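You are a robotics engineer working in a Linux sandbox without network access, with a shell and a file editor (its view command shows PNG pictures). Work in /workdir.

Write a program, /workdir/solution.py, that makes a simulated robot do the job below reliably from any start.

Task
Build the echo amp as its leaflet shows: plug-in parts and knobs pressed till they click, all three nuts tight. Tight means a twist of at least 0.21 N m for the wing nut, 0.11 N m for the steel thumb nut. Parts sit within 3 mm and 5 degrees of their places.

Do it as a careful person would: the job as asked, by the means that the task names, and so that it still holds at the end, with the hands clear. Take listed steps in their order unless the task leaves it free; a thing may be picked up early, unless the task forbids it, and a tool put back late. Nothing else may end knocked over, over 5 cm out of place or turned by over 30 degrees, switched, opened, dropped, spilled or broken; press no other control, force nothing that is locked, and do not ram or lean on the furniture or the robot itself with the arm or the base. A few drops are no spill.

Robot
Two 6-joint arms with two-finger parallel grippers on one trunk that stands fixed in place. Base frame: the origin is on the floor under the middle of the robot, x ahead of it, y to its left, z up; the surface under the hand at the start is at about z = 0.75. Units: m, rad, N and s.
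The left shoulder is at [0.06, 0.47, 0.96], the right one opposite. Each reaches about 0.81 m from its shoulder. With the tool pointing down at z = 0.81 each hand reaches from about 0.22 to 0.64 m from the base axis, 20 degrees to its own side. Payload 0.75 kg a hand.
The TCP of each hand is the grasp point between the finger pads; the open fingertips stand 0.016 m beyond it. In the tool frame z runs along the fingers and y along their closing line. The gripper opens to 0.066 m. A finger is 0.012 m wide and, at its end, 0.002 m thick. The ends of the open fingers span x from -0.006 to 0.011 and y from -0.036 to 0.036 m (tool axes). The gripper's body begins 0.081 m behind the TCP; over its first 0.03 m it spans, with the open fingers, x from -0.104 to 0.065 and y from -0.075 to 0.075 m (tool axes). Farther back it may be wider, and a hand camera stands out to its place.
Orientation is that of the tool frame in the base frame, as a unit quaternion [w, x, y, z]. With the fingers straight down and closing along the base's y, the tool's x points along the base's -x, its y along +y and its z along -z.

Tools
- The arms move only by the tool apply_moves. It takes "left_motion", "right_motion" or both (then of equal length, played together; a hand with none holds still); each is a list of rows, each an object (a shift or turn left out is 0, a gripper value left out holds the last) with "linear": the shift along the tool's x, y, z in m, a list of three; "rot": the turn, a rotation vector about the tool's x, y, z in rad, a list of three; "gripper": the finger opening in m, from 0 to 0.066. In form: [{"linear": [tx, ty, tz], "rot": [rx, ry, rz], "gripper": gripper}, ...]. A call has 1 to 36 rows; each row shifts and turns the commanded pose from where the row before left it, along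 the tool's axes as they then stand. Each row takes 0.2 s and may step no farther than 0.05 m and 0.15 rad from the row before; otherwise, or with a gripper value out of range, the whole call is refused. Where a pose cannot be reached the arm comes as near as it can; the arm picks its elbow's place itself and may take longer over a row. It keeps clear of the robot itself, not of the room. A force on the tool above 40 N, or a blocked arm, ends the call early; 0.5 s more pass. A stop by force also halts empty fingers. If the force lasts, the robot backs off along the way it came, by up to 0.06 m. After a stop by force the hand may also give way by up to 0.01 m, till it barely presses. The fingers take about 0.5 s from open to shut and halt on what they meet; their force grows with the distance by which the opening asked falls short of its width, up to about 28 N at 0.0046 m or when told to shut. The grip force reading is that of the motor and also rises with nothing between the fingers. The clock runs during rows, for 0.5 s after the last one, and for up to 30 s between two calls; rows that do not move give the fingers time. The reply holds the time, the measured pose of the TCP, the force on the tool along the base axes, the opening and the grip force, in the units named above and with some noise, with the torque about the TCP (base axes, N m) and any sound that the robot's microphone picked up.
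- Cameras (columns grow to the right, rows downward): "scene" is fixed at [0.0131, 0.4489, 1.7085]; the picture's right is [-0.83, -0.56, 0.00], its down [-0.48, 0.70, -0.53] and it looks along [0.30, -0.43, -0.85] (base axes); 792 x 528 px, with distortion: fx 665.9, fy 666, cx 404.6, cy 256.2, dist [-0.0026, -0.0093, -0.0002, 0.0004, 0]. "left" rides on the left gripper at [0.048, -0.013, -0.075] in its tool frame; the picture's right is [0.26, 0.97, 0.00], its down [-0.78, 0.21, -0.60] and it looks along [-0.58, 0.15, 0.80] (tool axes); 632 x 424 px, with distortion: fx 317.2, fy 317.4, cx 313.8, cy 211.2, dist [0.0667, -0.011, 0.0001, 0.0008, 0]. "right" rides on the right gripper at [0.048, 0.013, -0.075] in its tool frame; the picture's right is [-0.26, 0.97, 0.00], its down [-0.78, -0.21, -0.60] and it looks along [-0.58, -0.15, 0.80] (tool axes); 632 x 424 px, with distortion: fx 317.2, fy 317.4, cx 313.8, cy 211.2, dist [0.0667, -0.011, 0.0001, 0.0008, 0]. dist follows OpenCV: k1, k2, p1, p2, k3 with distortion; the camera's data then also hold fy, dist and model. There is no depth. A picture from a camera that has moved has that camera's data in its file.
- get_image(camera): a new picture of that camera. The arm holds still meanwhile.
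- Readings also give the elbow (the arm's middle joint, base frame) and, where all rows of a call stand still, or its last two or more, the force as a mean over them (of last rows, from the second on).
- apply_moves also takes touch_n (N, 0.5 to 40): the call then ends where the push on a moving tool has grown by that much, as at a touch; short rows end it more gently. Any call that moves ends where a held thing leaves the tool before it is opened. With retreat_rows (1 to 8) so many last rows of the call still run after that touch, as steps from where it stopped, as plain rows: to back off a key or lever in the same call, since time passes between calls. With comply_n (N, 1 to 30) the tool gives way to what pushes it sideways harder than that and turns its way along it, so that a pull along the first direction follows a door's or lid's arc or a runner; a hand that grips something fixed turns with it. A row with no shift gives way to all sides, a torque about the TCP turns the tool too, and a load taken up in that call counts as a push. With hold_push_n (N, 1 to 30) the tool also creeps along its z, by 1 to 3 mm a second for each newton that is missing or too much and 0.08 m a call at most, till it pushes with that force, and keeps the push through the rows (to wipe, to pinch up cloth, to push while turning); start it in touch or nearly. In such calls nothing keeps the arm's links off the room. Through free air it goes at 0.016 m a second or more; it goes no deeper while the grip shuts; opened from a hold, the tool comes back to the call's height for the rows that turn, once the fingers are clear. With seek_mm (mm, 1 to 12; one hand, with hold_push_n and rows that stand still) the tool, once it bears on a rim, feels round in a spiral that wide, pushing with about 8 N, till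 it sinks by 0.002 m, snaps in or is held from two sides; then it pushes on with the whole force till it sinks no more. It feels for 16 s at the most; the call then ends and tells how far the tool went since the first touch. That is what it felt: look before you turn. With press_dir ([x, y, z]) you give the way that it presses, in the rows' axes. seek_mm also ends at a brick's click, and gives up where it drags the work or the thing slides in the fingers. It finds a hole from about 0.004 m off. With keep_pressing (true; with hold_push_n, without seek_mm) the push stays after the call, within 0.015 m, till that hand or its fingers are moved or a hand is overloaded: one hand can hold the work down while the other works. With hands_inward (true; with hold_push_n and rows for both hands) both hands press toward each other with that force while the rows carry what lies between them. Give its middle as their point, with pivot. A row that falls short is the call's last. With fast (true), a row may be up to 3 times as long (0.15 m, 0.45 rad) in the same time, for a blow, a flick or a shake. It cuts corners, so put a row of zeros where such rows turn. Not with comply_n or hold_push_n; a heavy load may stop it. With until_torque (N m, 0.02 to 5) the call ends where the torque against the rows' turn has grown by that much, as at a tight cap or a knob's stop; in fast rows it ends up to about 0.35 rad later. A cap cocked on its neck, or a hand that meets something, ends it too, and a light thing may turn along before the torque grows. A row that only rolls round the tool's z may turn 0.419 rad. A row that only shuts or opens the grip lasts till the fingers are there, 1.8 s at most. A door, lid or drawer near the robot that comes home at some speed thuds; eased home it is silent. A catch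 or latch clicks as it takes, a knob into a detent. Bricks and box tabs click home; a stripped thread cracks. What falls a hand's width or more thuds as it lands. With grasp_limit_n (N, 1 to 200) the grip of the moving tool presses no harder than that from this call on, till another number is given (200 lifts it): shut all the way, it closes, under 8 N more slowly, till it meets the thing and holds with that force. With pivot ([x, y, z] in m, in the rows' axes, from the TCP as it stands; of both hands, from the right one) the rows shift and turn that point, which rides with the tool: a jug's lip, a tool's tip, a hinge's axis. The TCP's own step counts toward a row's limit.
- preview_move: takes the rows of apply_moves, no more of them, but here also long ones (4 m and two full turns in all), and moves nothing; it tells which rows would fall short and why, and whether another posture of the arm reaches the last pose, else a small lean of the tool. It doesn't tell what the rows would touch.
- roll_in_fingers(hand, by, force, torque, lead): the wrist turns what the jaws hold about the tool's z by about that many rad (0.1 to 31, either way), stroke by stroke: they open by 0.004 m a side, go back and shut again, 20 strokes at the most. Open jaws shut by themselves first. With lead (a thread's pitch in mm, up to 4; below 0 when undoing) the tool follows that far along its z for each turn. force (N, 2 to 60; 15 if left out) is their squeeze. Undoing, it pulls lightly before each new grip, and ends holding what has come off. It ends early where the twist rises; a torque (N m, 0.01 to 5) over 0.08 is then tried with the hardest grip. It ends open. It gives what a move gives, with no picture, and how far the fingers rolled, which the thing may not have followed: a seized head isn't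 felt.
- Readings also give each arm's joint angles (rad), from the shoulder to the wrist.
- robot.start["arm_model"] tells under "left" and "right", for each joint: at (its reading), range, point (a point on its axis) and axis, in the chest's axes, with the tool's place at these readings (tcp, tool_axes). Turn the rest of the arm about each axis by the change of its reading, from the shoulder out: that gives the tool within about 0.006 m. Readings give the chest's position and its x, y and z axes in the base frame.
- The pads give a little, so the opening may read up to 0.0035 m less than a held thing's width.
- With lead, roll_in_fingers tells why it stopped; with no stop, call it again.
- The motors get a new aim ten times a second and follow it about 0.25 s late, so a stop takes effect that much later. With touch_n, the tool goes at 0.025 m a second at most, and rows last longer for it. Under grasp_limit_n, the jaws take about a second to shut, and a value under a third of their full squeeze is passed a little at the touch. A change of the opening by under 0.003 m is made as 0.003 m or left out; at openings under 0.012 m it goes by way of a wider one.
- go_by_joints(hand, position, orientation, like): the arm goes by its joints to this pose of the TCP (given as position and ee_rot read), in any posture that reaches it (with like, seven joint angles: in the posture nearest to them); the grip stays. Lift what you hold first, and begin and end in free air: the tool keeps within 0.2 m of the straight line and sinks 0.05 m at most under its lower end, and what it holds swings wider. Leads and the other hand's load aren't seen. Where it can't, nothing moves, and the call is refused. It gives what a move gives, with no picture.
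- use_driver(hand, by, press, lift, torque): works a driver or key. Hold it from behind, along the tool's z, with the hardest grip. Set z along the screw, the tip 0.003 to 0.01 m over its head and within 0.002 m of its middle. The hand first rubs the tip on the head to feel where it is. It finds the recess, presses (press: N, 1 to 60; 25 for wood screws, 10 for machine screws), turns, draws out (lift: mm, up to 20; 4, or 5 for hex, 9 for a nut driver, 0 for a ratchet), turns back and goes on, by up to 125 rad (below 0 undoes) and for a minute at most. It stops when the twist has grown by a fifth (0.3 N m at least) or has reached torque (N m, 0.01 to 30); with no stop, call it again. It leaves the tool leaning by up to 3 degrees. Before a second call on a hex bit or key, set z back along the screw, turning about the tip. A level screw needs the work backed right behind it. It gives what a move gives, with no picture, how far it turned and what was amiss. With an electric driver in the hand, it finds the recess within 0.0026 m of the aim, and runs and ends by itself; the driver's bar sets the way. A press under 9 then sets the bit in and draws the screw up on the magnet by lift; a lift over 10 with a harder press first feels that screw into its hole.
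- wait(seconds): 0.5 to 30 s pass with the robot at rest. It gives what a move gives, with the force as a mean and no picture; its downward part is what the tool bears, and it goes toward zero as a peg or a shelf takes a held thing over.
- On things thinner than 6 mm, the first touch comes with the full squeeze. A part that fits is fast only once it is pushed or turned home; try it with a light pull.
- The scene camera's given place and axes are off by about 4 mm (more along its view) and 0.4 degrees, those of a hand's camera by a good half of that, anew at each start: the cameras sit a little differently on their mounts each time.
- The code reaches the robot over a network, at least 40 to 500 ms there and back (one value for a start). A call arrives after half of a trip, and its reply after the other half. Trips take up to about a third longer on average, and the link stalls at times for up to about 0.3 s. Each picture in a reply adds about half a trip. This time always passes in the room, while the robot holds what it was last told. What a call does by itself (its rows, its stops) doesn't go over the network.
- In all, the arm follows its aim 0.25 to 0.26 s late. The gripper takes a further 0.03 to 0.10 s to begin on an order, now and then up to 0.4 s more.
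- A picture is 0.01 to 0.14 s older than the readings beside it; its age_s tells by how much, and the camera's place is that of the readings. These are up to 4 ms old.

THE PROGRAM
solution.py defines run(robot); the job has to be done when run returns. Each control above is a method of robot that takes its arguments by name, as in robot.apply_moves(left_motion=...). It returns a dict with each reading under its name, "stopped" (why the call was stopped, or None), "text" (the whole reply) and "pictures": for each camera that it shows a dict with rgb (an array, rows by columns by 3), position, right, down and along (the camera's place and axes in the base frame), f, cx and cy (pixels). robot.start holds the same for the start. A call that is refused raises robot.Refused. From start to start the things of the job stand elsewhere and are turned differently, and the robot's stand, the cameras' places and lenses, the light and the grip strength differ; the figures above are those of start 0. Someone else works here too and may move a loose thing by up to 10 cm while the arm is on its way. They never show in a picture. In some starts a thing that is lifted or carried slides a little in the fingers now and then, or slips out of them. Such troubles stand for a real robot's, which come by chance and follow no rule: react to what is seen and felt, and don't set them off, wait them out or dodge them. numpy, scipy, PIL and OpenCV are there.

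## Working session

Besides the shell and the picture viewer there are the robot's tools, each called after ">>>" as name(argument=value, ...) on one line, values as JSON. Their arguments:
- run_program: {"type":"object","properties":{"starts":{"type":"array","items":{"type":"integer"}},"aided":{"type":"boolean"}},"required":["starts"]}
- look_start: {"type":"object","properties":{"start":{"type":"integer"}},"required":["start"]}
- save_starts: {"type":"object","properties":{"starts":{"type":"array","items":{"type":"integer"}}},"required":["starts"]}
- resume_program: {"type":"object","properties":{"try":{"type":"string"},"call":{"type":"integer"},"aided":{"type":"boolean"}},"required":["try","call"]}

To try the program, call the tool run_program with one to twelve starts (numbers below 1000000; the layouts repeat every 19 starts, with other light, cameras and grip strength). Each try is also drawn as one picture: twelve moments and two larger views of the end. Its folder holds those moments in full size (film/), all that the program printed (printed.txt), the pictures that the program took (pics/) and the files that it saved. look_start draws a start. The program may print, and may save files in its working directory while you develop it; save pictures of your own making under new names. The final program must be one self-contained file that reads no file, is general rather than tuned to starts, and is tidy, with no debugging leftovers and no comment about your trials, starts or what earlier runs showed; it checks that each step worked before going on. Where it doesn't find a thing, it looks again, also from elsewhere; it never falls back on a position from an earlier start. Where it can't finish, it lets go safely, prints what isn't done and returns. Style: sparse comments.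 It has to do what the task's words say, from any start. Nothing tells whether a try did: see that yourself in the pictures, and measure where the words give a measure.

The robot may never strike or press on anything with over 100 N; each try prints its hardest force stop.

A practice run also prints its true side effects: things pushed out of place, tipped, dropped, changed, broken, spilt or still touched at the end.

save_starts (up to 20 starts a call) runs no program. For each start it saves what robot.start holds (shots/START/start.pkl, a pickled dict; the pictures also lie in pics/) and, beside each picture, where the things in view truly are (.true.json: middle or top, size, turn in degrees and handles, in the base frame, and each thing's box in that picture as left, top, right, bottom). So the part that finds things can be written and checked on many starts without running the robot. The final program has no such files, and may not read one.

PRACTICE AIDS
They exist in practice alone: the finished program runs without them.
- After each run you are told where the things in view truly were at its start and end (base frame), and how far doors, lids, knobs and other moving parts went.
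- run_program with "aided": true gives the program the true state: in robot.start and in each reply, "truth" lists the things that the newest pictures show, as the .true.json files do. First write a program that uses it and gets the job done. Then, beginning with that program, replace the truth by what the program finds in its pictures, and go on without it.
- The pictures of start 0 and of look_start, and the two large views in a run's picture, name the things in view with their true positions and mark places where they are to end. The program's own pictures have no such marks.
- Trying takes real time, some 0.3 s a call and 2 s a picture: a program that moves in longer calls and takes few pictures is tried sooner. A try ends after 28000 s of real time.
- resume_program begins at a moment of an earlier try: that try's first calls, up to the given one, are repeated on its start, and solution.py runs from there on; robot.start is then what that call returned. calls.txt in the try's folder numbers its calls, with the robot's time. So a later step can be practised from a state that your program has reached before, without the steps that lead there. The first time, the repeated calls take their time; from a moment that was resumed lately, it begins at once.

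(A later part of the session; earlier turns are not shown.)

View /tmp/a.png

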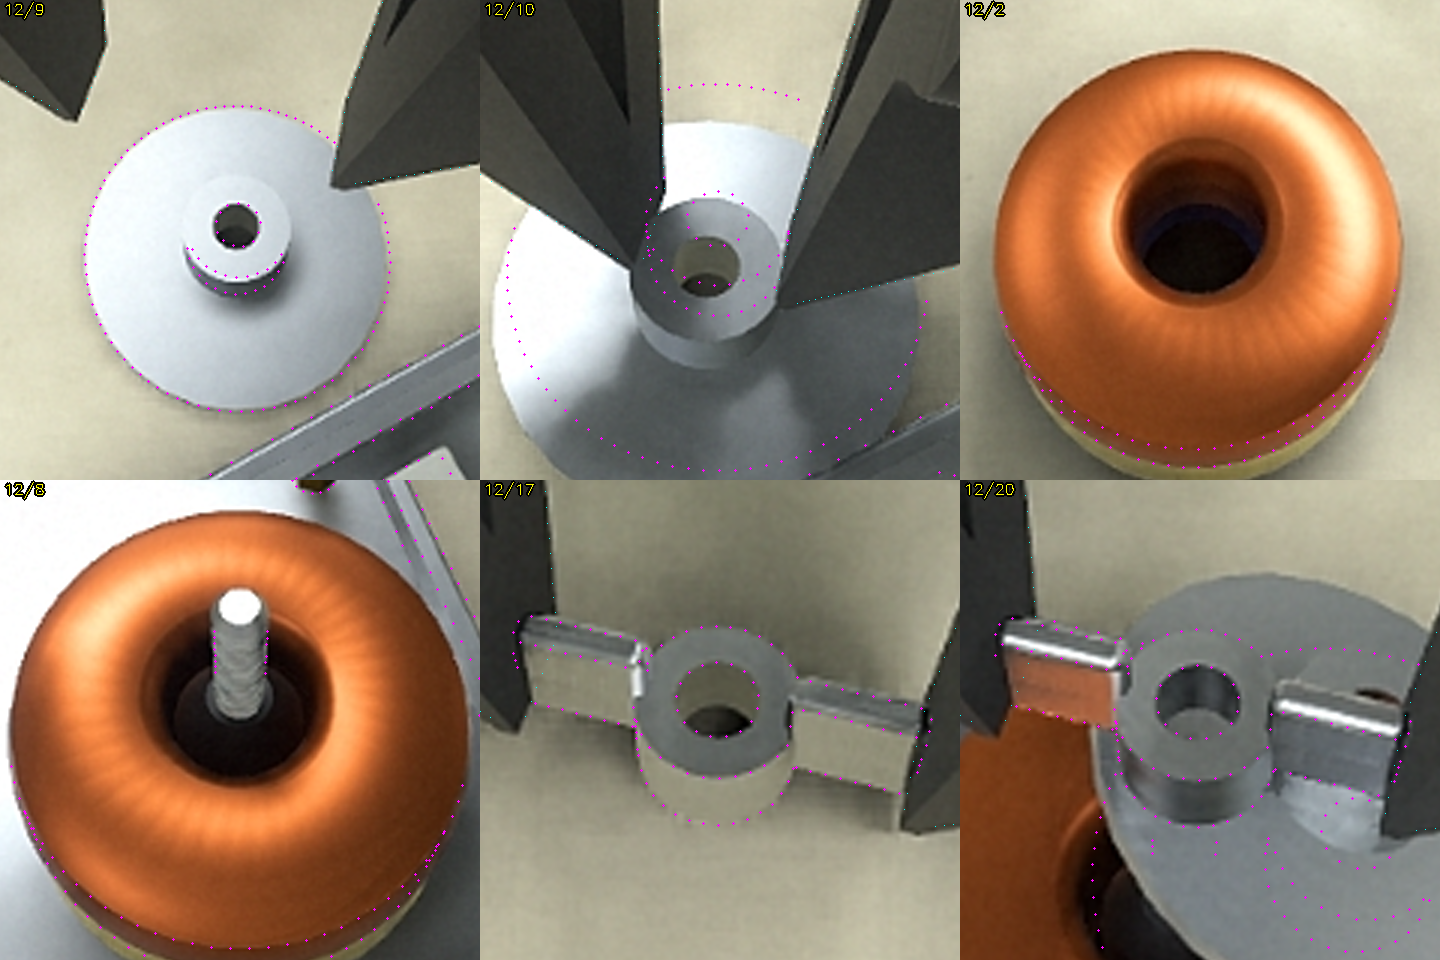

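```bash
cd /workdir; ls dev dev/src runs; wc -l dev/src/*.py dev/*.py
```

```text
dev:
__pycache__
around.py
build.py
ch_poses.pkl
core.py
devkit.py
devmodels.py
e1.py
e2.py
e3.py
e4.py
kin.py
meas.py
old
par.json
plot.py
sheet.py
show.py
src
t1.py
t2.py
t3.py
t4.py
t5.py
top.py

dev/src:
p1_geom.py
p2_parts.py
p3_vision.py
p4_filter.py
p5_arm.py
p6_room.py
p8_work.py

runs:
002_start0
003_start0
004_start0
005_start0
006_start0
007_start0
008_start0
009_start0
009_start22
010_start0
011_start0
012_start0
013_start0
013_start19
014_start0
015_start0
   230 dev/src/p1_geom.py
   233 dev/src/p2_parts.py
   186 dev/src/p3_vision.py
    83 dev/src/p4_filter.py
   186 dev/src/p5_arm.py
   125 dev/src/p6_room.py
   123 dev/src/p8_work.py
     8 dev/around.py
     6 dev/build.py
  1166 dev/core.py
   108 dev/devkit.py
   146 dev/devmodels.py
    25 dev/e1.py
    17 dev/e2.py
    16 dev/e3.py
    23 dev/e4.py
    78 dev/kin.py
    22 dev/meas.py
    11 dev/plot.py
    13 dev/sheet.py
    26 dev/show.py
    20 dev/t1.py
    34 dev/t2.py
    25 dev/t3.py
    30 dev/t4.py
    51 dev/t5.py
    20 dev/top.py
  3011 total
```

```bash
cd /workdir; cat dev/src/p1_geom.py dev/src/p2_parts.py
```

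```text
"""Builds the echo amp. Lengths are in mm, angles in rad, poses are 4 x 4 matrices."""
import itertools

import cv2
import numpy as np
from scipy.linalg import block_diag
from scipy.spatial import ConvexHull
from scipy.spatial.transform import Rotation

DEG = np.pi / 180
X, Y, Z = 0, 1, 2
UP = np.array([0.0, 0.0, 1.0])
TABLE_Z = 750.0
HANDS = ("left", "right")


class Failed(Exception):
    """A step did not work out."""


# ---------------------------------------------------------------- geometry

def norm(v):
    return np.sqrt((np.asarray(v, float) ** 2).sum(-1))


def unit(v):
    v = np.asarray(v, float)
    return v / np.maximum(norm(v), 1e-12)[..., None]


def wrap(angle, period=2 * np.pi):
    return (angle + period / 2) % period - period / 2


def turn(vector):
    return cv2.Rodrigues(np.asarray(vector, float))[0]


def turn_vector(R):
    return Rotation.from_matrix(R).as_rotvec()


def about(axis, angle):
    angle = np.asarray(angle, float)
    i, j = (axis + 1) % 3, (axis + 2) % 3
    R = np.zeros(angle.shape + (3, 3))
    R[..., axis, axis] = 1
    R[..., i, i] = R[..., j, j] = np.cos(angle)
    R[..., j, i], R[..., i, j] = np.sin(angle), -np.sin(angle)
    return R


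def skew(v):
    return np.array([[0, -v[2], v[1]], [v[2], 0, -v[0]], [-v[1], v[0], 0]])


def pose(p=(0, 0, 0), R=np.eye(3)):
    T = np.zeros(np.broadcast_shapes(np.shape(p)[:-1], np.shape(R)[:-2]) + (4, 4))
    T[..., :3, :3], T[..., :3, 3], T[..., 3, 3] = R, p, 1
    return T


def spin(angle):
    return pose(R=about(Z, angle))


def inverse(T):
    return pose(-T[:3, :3].T @ T[:3, 3], T[:3, :3].T)


def apply(T, points):
    return np.asarray(points, float) @ T[:3, :3].T + T[:3, 3]


def shifted(T, shift):
    return pose(T[..., :3, 3] + shift, T[..., :3, :3])


def raised(T, height):
    return shifted(T, height * UP)


def nudged(T, twist):
    """T shifted by twist[:3] and turned about its own origin by twist[3:], both in outer axes."""
    return pose(T[:3, 3] + twist[:3], turn(twist[3:]) @ T[:3, :3])


def twist_between(A, B):
    return np.r_[B[:3, 3] - A[:3, 3], turn_vector(B[:3, :3] @ A[:3, :3].T)]


def lever(origin, point):
    """Maps a twist about origin to the same twist about point."""
    A = np.eye(6)
    A[:3, 3:] = -skew(np.asarray(point) - origin)
    return A


def spread(shift, angle):
    """Covariance of a twist from deviations in mm and degrees."""
    return np.diag(np.r_[np.ones(3) * shift, np.ones(3) * angle * DEG] ** 2)


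def yaw_of(T):
    return np.arctan2(T[1, 0], T[0, 0])


def tilt_of(T):
    return np.arccos(np.clip(T[..., 2, 2], -1, 1))


class Shape:
    """A body made of convex solids, with sample points on its edges."""

    PLANES = 8

    def __init__(self, step):
        self.step = step
        self.solids, self.edges, self.drums = [], [], []

    def count(self, length):
        return max(1, int(round(length / self.step)))

    def line(self, a, b):
        a, b = np.array(a, float), np.array(b, float)
        n = self.count(norm(b - a))
        share = (np.arange(n)[:, None] + 0.7) / (n + 0.4)
        self.edges.append(np.c_[a + share * (b - a), np.tile(unit(b - a), (n, 1))])

    def circle(self, x, y, z, r):
        a = np.linspace(0, 2 * np.pi, max(10, self.count(2 * np.pi * r)), endpoint=False)
        c, s = np.cos(a), np.sin(a)
        self.edges.append(np.c_[x + r * c, y + r * s, z + 0 * a, -s, c, 0 * a])

    def add(self, planes, corners, colour, drum=(0, 0, 1e4, 0)):
        planes = np.array(planes, float)
        planes = planes[np.arange(self.PLANES) % len(planes)]
        corners = np.array(corners, float)
        self.solids.append((planes, drum, colour, corners.min(0), corners.max(0)))

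    def box(self, x, y, width, depth, z0, z1, colour, edges=True):
        low, high = (x - width / 2, y - depth / 2, z0), (x + width / 2, y + depth / 2, z1)
        planes = np.r_[np.c_[np.eye(3), high], -np.c_[np.eye(3), low]]
        corners = np.array(list(itertools.product(*zip(low, high))))
        self.add(planes, corners, colour)
        for i, bit in itertools.product(range(8), (1, 2, 4)):
            if edges and not i & bit and (z1 - z0 > 0.5 or i & 1):
                self.line(corners[i], corners[i | bit])

    def drum(self, x, y, r, z0, z1, colour, bore=0, rims=(0, 1), sides=True):
        corners = [(x - r, y - r, z0), (x + r, y + r, z1)]
        self.add([(0, 0, 1, z1), (0, 0, -1, -z0)], corners, colour, (x, y, r, bore))
        for end in rims:
            self.circle(x, y, (z0, z1)[end], r)
        if bore:
            self.circle(x, y, z1, bore)
        if sides:
            n = self.count(z1 - z0)
            self.drums += [(x, y, z0 + (k + 0.7) / (n + 0.4) * (z1 - z0), r) for k in range(n)]

    def spot(self, x, y, r, z, colour):
        self.drum(x, y, r, z, z + 0.02, colour, rims=(1,), sides=False)

    def frame(self, x, y, width, depth, wall, z0, z1, colour):
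        for s in (-1, 1):
            self.box(x + s * (width - wall) / 2, y, wall, depth, z0, z1, colour, False)
            self.box(x, y + s * (depth - wall) / 2, width, wall, z0, z1, colour, False)
        for inset, z in itertools.product((0, wall), (z0, z1)):
            ring = [(x + i * (width / 2 - inset), y + j * (depth / 2 - inset), z)
                    for i, j in ((-1, -1), (1, -1), (1, 1), (-1, 1))]
            for k in range(4):
                self.line(ring[k - 1], ring[k])
                if z == z0 and not inset:
                    self.line(ring[k], (*ring[k][:2], z1))

    def wedge(self, corners, colour):
        planes = np.unique(ConvexHull(corners).equations.round(6), axis=0)
        self.add(planes * (1, 1, 1, -1), corners, colour)

    def done(self):
        planes, drums, colours, low, high = (np.array(a, float) for a in zip(*self.solids))
        self.planes, self.tubes, self.colours, self.lows, self.highs = planes, drums, colours, low, high
        self.centres, self.radii = (low + high) / 2, norm(high - low) / 2
        self.low, self.high = low.min(0), high.max(0)
        self.middle, self.radius = (self.low + self.high) / 2, norm(self.high - self.low) / 2
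        self.edges = np.vstack(self.edges) if self.edges else np.zeros((0, 6))
        self.drums = np.array(self.drums, float).reshape(-1, 4)
        return self

    def outline(self, eye):
        """Edge points and their tangents, with the drums' silhouettes as seen from eye."""
        rows = [self.edges]
        to_eye = eye[:2] - self.drums[:, :2]
        bearing = np.arctan2(to_eye[:, 1], to_eye[:, 0])
        half = np.arccos(np.minimum(self.drums[:, 3] / np.maximum(norm(to_eye), 1e-6), 1))
        for a in (bearing - half, bearing + half):
            points = self.drums[:, :3] + self.drums[:, 3:] * np.c_[np.cos(a), np.sin(a), 0 * a]
            rows.append(np.c_[points, np.tile(UP, (len(a), 1))])
        rows = np.vstack(rows)
        return rows[:, :3], rows[:, 3:]

    def cast(self, eye, rays):
        """First hits of unit rays: which rays, how far, on which solid, with which normal."""
        offset = self.centres - eye
        along = rays @ offset.T
        i, j = np.nonzero((offset ** 2).sum(1) - along ** 2 < self.radii ** 2)
        d, planes, rows = rays[i], self.planes[j], np.arange(len(i))
        rate = np.einsum("pkc,pc->pk", planes[..., :3], d) + 1e-12
        t = (self.planes[..., 3] - self.planes[..., :3] @ eye)[j] / rate
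        entries = np.where(rate < 0, t, -np.inf)
        first = entries.argmax(1)
        enter, leave = entries[rows, first], np.where(rate > 0, t, np.inf).min(1)
        normal = planes[rows, first, :3]
        start, flat = eye[:2] - self.tubes[j, :2], d[:, :2]
        a, b = (flat ** 2).sum(1) + 1e-12, (start * flat).sum(1)
        base = b * b - a * (start ** 2).sum(1)
        outer, inner = (np.sqrt(np.maximum(base + a * self.tubes[j, k] ** 2, 0)) for k in (2, 3))
        on_side = (-b - outer) / a > enter
        enter, leave = np.maximum(enter, (-b - outer) / a), np.minimum(leave, (-b + outer) / a)
        in_bore = np.abs(enter * a + b) < inner
        enter = np.where(in_bore, (-b + inner) / a, enter)
        radial = unit(np.c_[start + enter[:, None] * flat, 0 * a])
        normal = np.where(in_bore[:, None], -radial, np.where(on_side[:, None], radial, normal))
        hit = np.nonzero((enter < leave) & (enter > 0))[0]
        hit = hit[np.lexsort((enter[hit], i[hit]))]
        hit = hit[np.diff(i[hit], prepend=-1) > 0]
        return i[hit], enter[hit], j[hit], normal[hit]


# ---------------------------------------------------------------- the kit

# Colours are red, green, blue and whether the surface mirrors its surroundings.
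BENCH = (215, 202, 172, 0)
BLACK = (45, 44, 44, 0)
SLATE = (70, 70, 74, 0)
WHITE = (235, 230, 222, 0)
STEEL = (175, 175, 172, 1)
PLATE = (150, 155, 160, 1)
SILVER = (190, 192, 190, 1)
BORE = (75, 70, 55, 0)
BRASS = (190, 140, 45, 0)
COPPER = (190, 95, 35, 0)
GREEN = (50, 125, 70, 0)
POT = (55, 125, 92, 0)
BLUE = (60, 110, 210, 0)
NAVY = (52, 66, 125, 0)
RED = (205, 60, 52, 0)
BROWN = (185, 125, 60, 0)
ORANGE = (250, 160, 60, 0)
YELLOW = (225, 200, 50, 0)

POST = (-62, 30)
STUDS = [(-88, -16), (88, -16)]
SHAFTS = [(x, -46) for x in (-57, -19, 19, 57)]
SOCKETS = {"sink": (2, 18.3, 44.3, 18.4, BLACK), "relay": (40.5, 14.3, 20.5, 23.3, BLACK),
           "blue": (-12, -9.65, 11.6, 30.6, BLUE), "red": (14, -9.65, 11.6, 30.6, RED),
           "fuse": (39, -9.65, 23.6, 9.7, WHITE)}
CAP_SOCKETS = [(-40, 13.35), (-40, -10.65)]


def chassis_shape():
    s = Shape(3.0)
    s.box(0, 0, 207, 138.6, 1.6, 2, PLATE)
    s.frame(0, 0, 200, 132, 2.4, 2, 8.1, PLATE)
    s.step = 1.5
    for i, j in itertools.product((-1, 0, 1), (-1, 1)):
        s.drum(34 + 53 * i, 30 + 22 * j, 4, 2, 12.1, WHITE)
    for i in (-1, 1):
        s.drum(34 + 53 * i, 8, 1.85, 12.1, 16.5, WHITE, rims=())
        s.drum(71 * i, -40, 1.85, 25, 29, WHITE, rims=())
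    for i in (-1, 0, 1):
        s.box(71 * i, -46, 7.9, 23.9, 2, 25, WHITE)
    for x, y in STUDS:
        s.drum(x, y, 3.8, 2, 54.6, BRASS)
        s.drum(x, y, 2.45, 54.6, 69, STEEL, rims=())
    s.drum(*POST, 8.05, 2, 20, BLACK, rims=(0,))
    s.drum(*POST, 4.5, 20, 26, BLACK, rims=(), sides=False)
    s.drum(*POST, 2.85, 26, 44, STEEL, rims=())
    return s.done()


def main_shape():
    s = Shape(2.0)
    s.box(0, 0, 116, 55.8, 0, 1.6, GREEN)
    for i in (-1, 1):
        s.spot(53 * i, -22, 2.05, 1.6, SILVER)
    for x, y in CAP_SOCKETS:
        s.drum(x, y, 10.6, 1.6, 6.4, BLACK, bore=8.25)
    for x, y, width, depth, colour in SOCKETS.values():
        s.frame(x, y, width, depth, 2, 1.6, 6.4, colour)
    return s.done()


def tone_shape():
    s = Shape(2.0)
    s.box(0, 0, 152, 26, 0, 1.6, BROWN)
    for i in (-1, 1):
        s.spot(71 * i, 6, 2.25, 1.6, SILVER)
    for x, _ in SHAFTS:
        s.box(x, 0, 13.5, 13.5, 1.6, 11.4, POT)
        s.drum(x, 0, 3, 11.4, 45, STEEL)
    s.box(0, 9.4, 14, 5, 1.6, 7.6, WHITE)
    return s.done()


def hood_shape():
    s = Shape(4.0)
    s.box(0, 0, 205, 137.2, 0, 54, NAVY)
    s.step = 1.5
    for x, y in SHAFTS:
        s.spot(x, y, 4.7, 54, (12, 12, 14, 1))
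    for x, y in STUDS:
        s.spot(x, y, 3.55, 54, (12, 12, 14, 1))
    for i in (-1, 1):
        s.drum(42 * i, 6, 4.6, 54, 76, STEEL, rims=(0,))
    s.box(0, 6, 84, 9.2, 79.5, 88.5, STEEL, False)
    return s.done()


def ring_shape():
    s = Shape(2.0)
    s.drum(0, 0, 28, 7, 19, YELLOW)
    s.drum(0, 0, 27.7, 3, 23, COPPER, rims=(), sides=False)
    s.drum(0, 0, 25, 0, 26, COPPER, rims=(), sides=False)
    return s.done()


def disc_shape():
    s = Shape(1.5)
    s.drum(0, 0, 23, 0, 1.5, STEEL, rims=(1,), sides=False)
    s.drum(0, 0, 7.5, 1.5, 9, STEEL)
    s.spot(0, 0, 3.2, 9, BORE)
    return s.done()


def wing_shape():
    s = Shape(1.2)
    s.drum(0, 0, 6.5, 0, 9, STEEL)
    s.spot(0, 0, 3.2, 9, BORE)
    for i in (-1, 1):
        s.box(11 * i, 0, 10, 2.4, 3, 13, STEEL)
    return s.done()


def nut_shape():
    s = Shape(1.2)
    s.drum(0, 0, 7, 0, 10, STEEL)
    s.spot(0, 0, 2.8, 10, BORE)
    return s.done()


def knob_shape():
    s = Shape(1.2)
    s.drum(0, 0, 9.5, 0, 14, BLACK)
    s.drum(0, 0, 8.6, 14, 16, BLACK, rims=(), sides=False)
    s.spot(0, 0, 7.3, 16, SILVER)
    return s.done()


def cap_shape():
    s = Shape(1.2)
    s.drum(0, 0, 8, 0, 26, NAVY)
    s.spot(0, 0, 7, 26, SILVER)
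    return s.done()


def relay_shape():
    s = Shape(1.2)
    s.box(0, 0, 15.8, 18.8, 0, 17, ORANGE)
    return s.done()


def fuse_shape():
    s = Shape(1.2)
    s.box(0, 0, 19, 5, 0, 17, YELLOW)
    return s.done()


def sink_shape():
    s = Shape(1.5)
    s.box(0, 0, 40, 14, 0, 32, STEEL)
    return s.done()


def module_shape(colour, chip):
    s = Shape(1.2)
    s.box(0, 0, 7, 26, 0, 8, BLACK)
    s.box(0, 0, 1.6, 24, 8, 31, colour)
    s.box(0, 0, 5, 12, 15, 26, chip)
    return s.done()


def rack_shape():
    s = Shape(3.0)
    s.box(0, 0, 44, 140, 0, 4, SLATE)
    for i in (-1, 0, 1):
        s.frame(0, 45 * i, 36, 16, 3, 4, 8, SLATE)
    return s.done()


# A finger's cross sections from its tip back: z, x from and to, and its inner and outer face.
FINGER = [(16, -1.3, 7.5, 0, 2), (-15, -12.5, 15, 3, 15.1), (-45, -26, 29, 3, 27), (-78, -26, 29, 0, 30)]


def finger_shape(side, margin):
    s = Shape(1.5)
    rings = [[(x, side * u, z + margin) for x in (x0 - margin, x1 + margin) for u in (inner, outer + margin)]
             for z, x0, x1, inner, outer in FINGER]
    for near, far in zip(rings, rings[1:]):
        s.wedge(near + far, BLACK)
    for k in (0, 3):
        s.line(rings[0][k], rings[1][k])
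    s.line(rings[0][0], rings[0][2])
    return s.done()


PINCH = np.array([3.0, 0.0, 11.0])
DOWN = np.diag([-1.0, 1.0, -1.0])
LEANS = (0, 8, -8, 16, -16, 24, -24, 32, -32)
LYING_LEANS = (90, -90, 78, -78, 66, -66, 40, -50)


class Kind:
    """A sort of part. Each pinch is a point, the heading of the closing line and the width there."""

    def __init__(self, name, shape, turns=1, pinches=(), lies=False, weight=0.0):
        self.name, self.shape, self.weight, self.lies = name, shape, weight, lies
        self.turns = spin(np.arange(turns) * 2 * np.pi / turns)
        self.rests = [np.eye(4)] + ([pose((0, 0, shape.high[Y]), about(X, np.pi / 2))] if lies else [])
        grips = []
        for k, (point, heading, width) in enumerate(pinches):
            for flip in (0, 180)[:2 if turns % 2 else 1]:
                for lean in LEANS + (LYING_LEANS if lies and not k else ()):
                    R = about(Z, (heading + flip - 90) * DEG) @ DOWN @ about(Y, lean * DEG)
                    T = pose(point - R @ PINCH, R)
                    if abs(lean) > 35:
                        side = -np.sign(R[Y, Z])
                        sunk = -shape.high[Y] + 0.8 - (side * apply(T, [(-2, 0, 16), (8, 0, 16)])[:, Y]).min()
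                        T = shifted(T, (0, side * max(sunk, 0), 0))
                    grips.append((T, width))
        self.grips = np.array([T for T, _ in grips])
        self.widths = np.array([width for _, width in grips])


CHASSIS = Kind("chassis", chassis_shape(), 1, [((0, -46, 17), 0, 8), ((0, -46, 17), 90, 24)])
RING = Kind("ring transformer", ring_shape(), 24, [((0, 0, 13), 0, 56)], weight=2.0)
DISC = Kind("clamp disc", disc_shape(), 24, [((0, 0, 7.5), 0, 15)])
WING = Kind("wing nut", wing_shape(), 2, [((0, 0, 8), 0, 32)])
TONE = Kind("tone board", tone_shape(), 1, [((x, 0, 8), 90, 13.5) for x in (-19, 19)])
MAIN = Kind("main board", main_shape(), 1, [((0, 0, 2), 90, 56)])
CAP = Kind("capacitor", cap_shape(), 24, [((0, 0, 17), 0, 16)], lies=True)
RELAY = Kind("relay", relay_shape(), 2, [((0, 0, 12), 0, 15.8), ((0, 0, 12), 90, 18.8)])
FUSE = Kind("fuse", fuse_shape(), 2, [((0, 0, 12), 0, 19), ((0, 0, 12), 90, 5)], lies=True)
SINK = Kind("heat sink", sink_shape(), 2, [((0, 0, 21), 0, 40), ((0, 0, 24), 90, 14)], lies=True)
BLUE_MODULE = Kind("blue module", module_shape(BLUE, BLACK), 2, [((0, 0, 22), 0, 5), ((0, 0, 24), 90, 24)])
RED_MODULE = Kind("red module", module_shape(RED, SILVER), 2, [((0, 0, 22), 0, 5), ((0, 0, 24), 90, 24)])
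HOOD = Kind("hood", hood_shape(), 1, [((0, 6, 83), 90, 9)], weight=2.5)
NUT = Kind("thumb nut", nut_shape(), 24, [((0, 0, 6.5), 0, 14)])
KNOB = Kind("knob", knob_shape(), 24, [((0, 0, 9), 0, 19)])
RACK = Kind("rack", rack_shape(), 2)
```

```bash
cd /workdir; cat dev/src/p3_vision.py dev/src/p4_filter.py
```

```text
# ---------------------------------------------------------------- seeing

class Lens:
    def __init__(self, picture):
        self.focal = np.array([picture["f"], picture.get("fy", picture["f"])], float)
        self.centre = np.array([picture["cx"], picture["cy"]], float)
        self.dist = np.array(picture.get("dist", np.zeros(5)), float)
        self.size = np.array(picture["rgb"].shape[1::-1])

    def bend(self, n):
        k1, k2, p1, p2, k3 = self.dist
        x, y = n[..., 0], n[..., 1]
        r2 = np.minimum(x * x + y * y, 3.0)
        gain = 1 + r2 * (k1 + r2 * (k2 + r2 * k3))
        return np.stack([x * gain + 2 * p1 * x * y + p2 * (r2 + 2 * x * x),
                         y * gain + 2 * p2 * x * y + p1 * (r2 + 2 * y * y)], -1)

    def project(self, points):
        return self.bend(points[..., :2] / np.maximum(points[..., 2:], 1.0)) * self.focal + self.centre

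    def rays(self, pixels):
        target = (np.asarray(pixels, float) - self.centre) / self.focal
        n = target
        for _ in range(4):
            n = n + target - self.bend(n)
        return unit(np.concatenate([n, np.ones_like(n[..., :1])], -1))

    def inside(self, pixels, margin=2):
        return ((pixels > margin) & (pixels < self.size - 1 - margin)).all(-1)


def sample(image, pixels):
    pixels = np.asarray(pixels, np.float32)
    return cv2.remap(image, pixels[..., 0], pixels[..., 1], cv2.INTER_LINEAR, borderMode=cv2.BORDER_CONSTANT)


class Fit:
    """A pose found in a picture, with what the picture alone tells about it."""

    def __init__(self, T, info=None, pull=None, share=0.0, count=0):
        self.T, self.share, self.count = T, share, count
        self.info = np.zeros((6, 6)) if info is None else info
        self.pull = np.zeros(6) if pull is None else pull


class View:
    """A picture, the pose of its camera and the bodies (shape, pose) of the hand that took it."""

    def __init__(self, picture, camera, own=()):
        self.lens, self.camera, self.own = Lens(picture), camera, list(own)
        self.image = np.asarray(picture["rgb"], np.float32)
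        self.slopes = [cv2.Scharr(self.image, -1, dx, 1 - dx, scale=1 / 32) for dx in (1, 0)]

    def project(self, points):
        return self.lens.project(apply(inverse(self.camera), points))

    def rays(self, pixels):
        return self.lens.rays(pixels) @ self.camera[:3, :3].T

    def on_level(self, pixels, z):
        rays, eye = self.rays(pixels), self.camera[:3, 3]
        return eye + rays * (z - eye[2]) / np.minimum(rays[..., 2:], -1e-3)

    def shows(self, point, radius=0.0):
        local = apply(inverse(self.camera), point)
        return local[Z] > 20 and self.lens.inside(self.lens.project(local), -radius * self.lens.focal[0] / local[Z])

    def hand_bodies(self):
        return [(shape, self.camera @ T) for shape, T in self.own]

    def render(self, rays, bodies):
        """Along each ray: the distance, the index of the body (-1 for the table) and its colour."""
        eye = self.camera[:3, 3]
        depth, index = np.full(len(rays), 1e5), np.full(len(rays), -1)
        colour = np.tile(np.array(BENCH, float), (len(rays), 1))
        for k, (shape, T) in enumerate(bodies):
            offset = apply(T, shape.middle) - eye
            near = np.nonzero(offset @ offset - (rays @ offset) ** 2 < shape.radius ** 2)[0]
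            if len(near):
                i, t, solid, normal = shape.cast(apply(inverse(T), eye), rays[near] @ T[:3, :3])
                front = t < depth[near[i]]
                i = near[i[front]]
                depth[i], index[i], colour[i] = t[front], k, shape.colours[solid[front]]
                colour[i, :3] *= (0.76 + 0.24 * normal[front] @ T[2, :3])[:, None]
        return depth, index, colour

    def normals(self, points, tangents):
        pixels = self.project(points)
        step = self.project(points + 0.1 * tangents) - pixels
        return pixels, unit(step[:, ::-1] * (1, -1)), 10 * norm(step)

    def edges(self, shape, T, others, most=700):
        """The shape's visible edge points with the step in colour that is expected across them."""
        eye = self.camera[:3, 3]
        local, tangents = shape.outline(apply(inverse(T), eye))
        points = apply(T, local)
        pixels, normals, scale = self.normals(points, tangents @ T[:3, :3].T)
        lot = np.arange(len(points)) * 0.6180339887 % 1
        ahead = (points - eye) @ self.camera[:3, 2] > 20
        keep = np.nonzero(ahead & self.lens.inside(pixels) & (lot < scale * shape.step / 2.5))[0]
        bodies = [(shape, T)] + list(others) + self.hand_bodies()
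        depth = self.render(unit(points[keep] - eye), bodies)[0]
        keep = keep[depth > norm(points[keep] - eye) - 0.6]
        keep = keep[np.argsort(lot[keep])[:most]]
        sides = pixels[keep] + normals[keep] * np.array([1.0, -1.0])[:, None, None]
        depth, index, colour = self.render(self.rays(sides.reshape(-1, 2)), bodies)
        depth, index, colour = depth.reshape(2, -1), index.reshape(2, -1), colour.reshape(2, -1, 4)
        step = colour[0, :, :3] - colour[1, :, :3]
        shiny = colour[..., 3].max(0) > 0
        hidden = ((index > 0) & (depth < norm(points[keep] - eye) - 2)).any(0)
        good = (norm(step) > 8) & ~hidden
        sure = np.where(shiny | (norm(step) < 45), 0, 1)[:, None] * unit(step)
        self.kept = keep[good]
        return local[keep[good]], tangents[keep[good]], sure[good]

    def response(self, pixels, normals, sure):
        """Strength of the expected edge at pixels (edges by places by 2)."""
        slope = sum(sample(s, pixels) * n[:, None, None] for s, n in zip(self.slopes, normals.T.astype(np.float32)))
        size = np.sqrt(np.einsum("npc,npc->np", slope, slope))
        signed = np.einsum("npc,nc->np", slope, sure.astype(np.float32))
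        return np.where(sure.any(1)[:, None], np.maximum(1.4 * signed - 0.4 * size, 0), size)

    def best_shift(self, pixels, normals, sure, reach):
        """The shift in the picture, within reach pixels, under which the edges match best."""
        pick = np.arange(0, len(pixels), max(1, len(pixels) // 110))
        pixels, normals, sure = pixels[pick], normals[pick], sure[pick]
        steps = np.arange(-reach, reach + 0.1, 1.5 if reach < 25 else 2.0)
        shifts = np.stack(np.meshgrid(steps, steps), -1).reshape(-1, 2)
        shifts = shifts[norm(shifts) <= reach]
        spots = pixels[:, None] + shifts
        strength = self.response(spots, normals, sure)
        across = self.response(spots, normals[:, ::-1] * (1, -1), 0 * sure)
        strength = np.maximum(strength - 0.6 * across, 0)
        score = (strength / (strength + 8)).mean(0) * (1 - 0.1 * (norm(shifts) / reach) ** 2)
        return shifts[score.argmax()], score.max()

    def jacobian(self, points, origin):
        """How pixels move under a twist about origin."""
        local = apply(inverse(self.camera), points)
        n = local[:, :2] / local[:, 2:]
        axes = self.camera[:3, :3].T
        scale = self.lens.focal * (1 + 2 * self.lens.dist[0] * (n ** 2).sum(1, keepdims=True)) / local[:, 2:]
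        by_shift = (axes[:2] - n[..., None] * axes[2]) * scale[..., None]
        return np.concatenate([by_shift, np.cross((points - origin)[:, None], by_shift)], 2)

    def track(self, shape, prior, cov, others=(), reach=0, start=None):
        """Fits the shape's edges to the picture; cov is the covariance of a twist away from prior."""
        T = prior if start is None else start
        stiffness = np.linalg.inv(cov + spread(0.01, 0.005))
        fit = Fit(T)
        for radius in ([0] if reach else []) + [4.0, 2.5, 1.6]:
            if radius != 1.6:
                local, tangents, sure = self.edges(shape, T, others, 700 if radius == 2.5 else 300)
            if len(local) < 8:
                return Fit(T)
            points = apply(T, local)
            pixels, normals, _ = self.normals(points, tangents @ T[:3, :3].T)
            J = self.jacobian(points, T[:3, 3])
            away = twist_between(prior, T)
            if not radius:
                shift, _ = self.best_shift(pixels, normals, sure, reach)
                J = J.reshape(-1, 6) / np.sqrt(len(local))
                want = np.tile(shift, len(local)) / np.sqrt(len(local))
                T = nudged(T, np.linalg.solve(J.T @ J + stiffness, J.T @ want - stiffness @ away))
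                continue
            J = np.einsum("nc,ncj->nj", normals, J)
            offsets = np.arange(-radius - 0.5, radius + 0.6, 0.5)
            strength = self.response(pixels[:, None] + offsets[:, None] * normals[:, None], normals, sure)
            left, mid, right = strength[:, :-2], strength[:, 1:-1], strength[:, 2:]
            peaks = np.where((mid >= left) & (mid > right), mid / (mid + 8), 0)
            places = offsets[1:-1] + 0.25 * (right - left) / np.maximum(2 * mid - left - right, 1e-3)
            twist, rows = np.zeros(6), np.arange(len(local))
            for width in np.linspace(radius, 0.35 * radius, 5):
                miss = places - (J @ twist)[:, None]
                merit = peaks ** 2 / (1 + (miss / width) ** 2) ** 2
                best = merit.argmax(1)
                weight, found = 2 * merit[rows, best], np.where(peaks[rows, best] > 0, places[rows, best], 0)
                info, pull = J.T @ (J * weight[:, None]), J.T @ (weight * found)
                twist = np.linalg.solve(info + stiffness, pull - stiffness @ away)
            T = nudged(T, twist)
            matched = (np.abs(found - J @ twist) < 1.0) & (peaks[rows, best] > 0.3)
            fit = Fit(T, info, pull - info @ twist, matched.mean(), int(matched.sum()))
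            fit.debug = (self.kept, pixels + normals * found[:, None], normals, weight, matched)
        return fit


# ---------------------------------------------------------------- knowing where things are

class Filter:
    """One Kalman filter over the errors of the arms and the poses of all things."""

    def __init__(self):
        self.cov, self.frames = np.zeros((0, 0)), []

    def add(self, frame, cov):
        first = len(self.cov)
        self.cov = block_diag(self.cov, cov)
        self.frames.append(frame)
        return slice(first, len(self.cov))

    def doubt(self, H):
        return H @ self.cov @ H.T

    def update(self, H, info, pull):
        """Takes in a measurement of H @ state, given as information matrix and vector."""
        cross = self.cov @ H.T
        gain = cross @ np.linalg.inv(np.eye(len(H)) + info @ H @ cross)
        self.cov = self.cov - gain @ info @ cross.T
        self.cov = (self.cov + self.cov.T) / 2
        step = gain @ pull
        for frame in self.frames:
            frame.correct(step[frame.slot])

    def remap(self, slot, rows, noise):
        """The state in slot becomes rows @ state, plus noise."""
        F = np.eye(len(self.cov))
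        F[slot] = rows
        self.cov = F @ self.cov @ F.T
        self.cov[slot, slot] += noise


class Frame:
    """A pose that rides on a parent frame, or stands in the room."""

    def __init__(self, kalman, parent, local, cov):
        self.kalman, self.parent, self.local = kalman, parent, local
        self.slot = kalman.add(self, cov)

    @property
    def T(self):
        return self.parent.T @ self.local if self.parent else self.local

    @property
    def place(self):
        return self.T[:3, 3]

    def axes(self):
        return np.kron(np.eye(2), self.parent.T[:3, :3] if self.parent else np.eye(3))

    def jacobian(self):
        J = np.zeros((6, len(self.kalman.cov)))
        if self.parent:
            J = lever(self.parent.place, self.place) @ self.parent.jacobian()
        J[:, self.slot] += self.axes()
        return J

    def against(self, other, point=None):
        """How the state moves this frame as seen from the other: a twist about point, in room axes."""
        point = self.place if point is None else point
        J = lever(self.place, point) @ self.jacobian()
        return J - lever(other.place, point) @ other.jacobian() if other else J

    def correct(self, step):
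        self.local = nudged(self.local, step)

    def attach(self, parent):
        rows, T = self.against(parent), self.T
        self.parent, self.local = parent, inverse(parent.T) @ T if parent else T
        self.kalman.remap(self.slot, self.axes().T @ rows, 0)

    def reset(self, parent, local, cov):
        self.parent, self.local = parent, local
        self.kalman.remap(self.slot, 0, cov)

    def loosen(self, cov):
        """Adds doubt, given in room axes."""
        self.kalman.cov[self.slot, self.slot] += self.axes().T @ cov @ self.axes()
```

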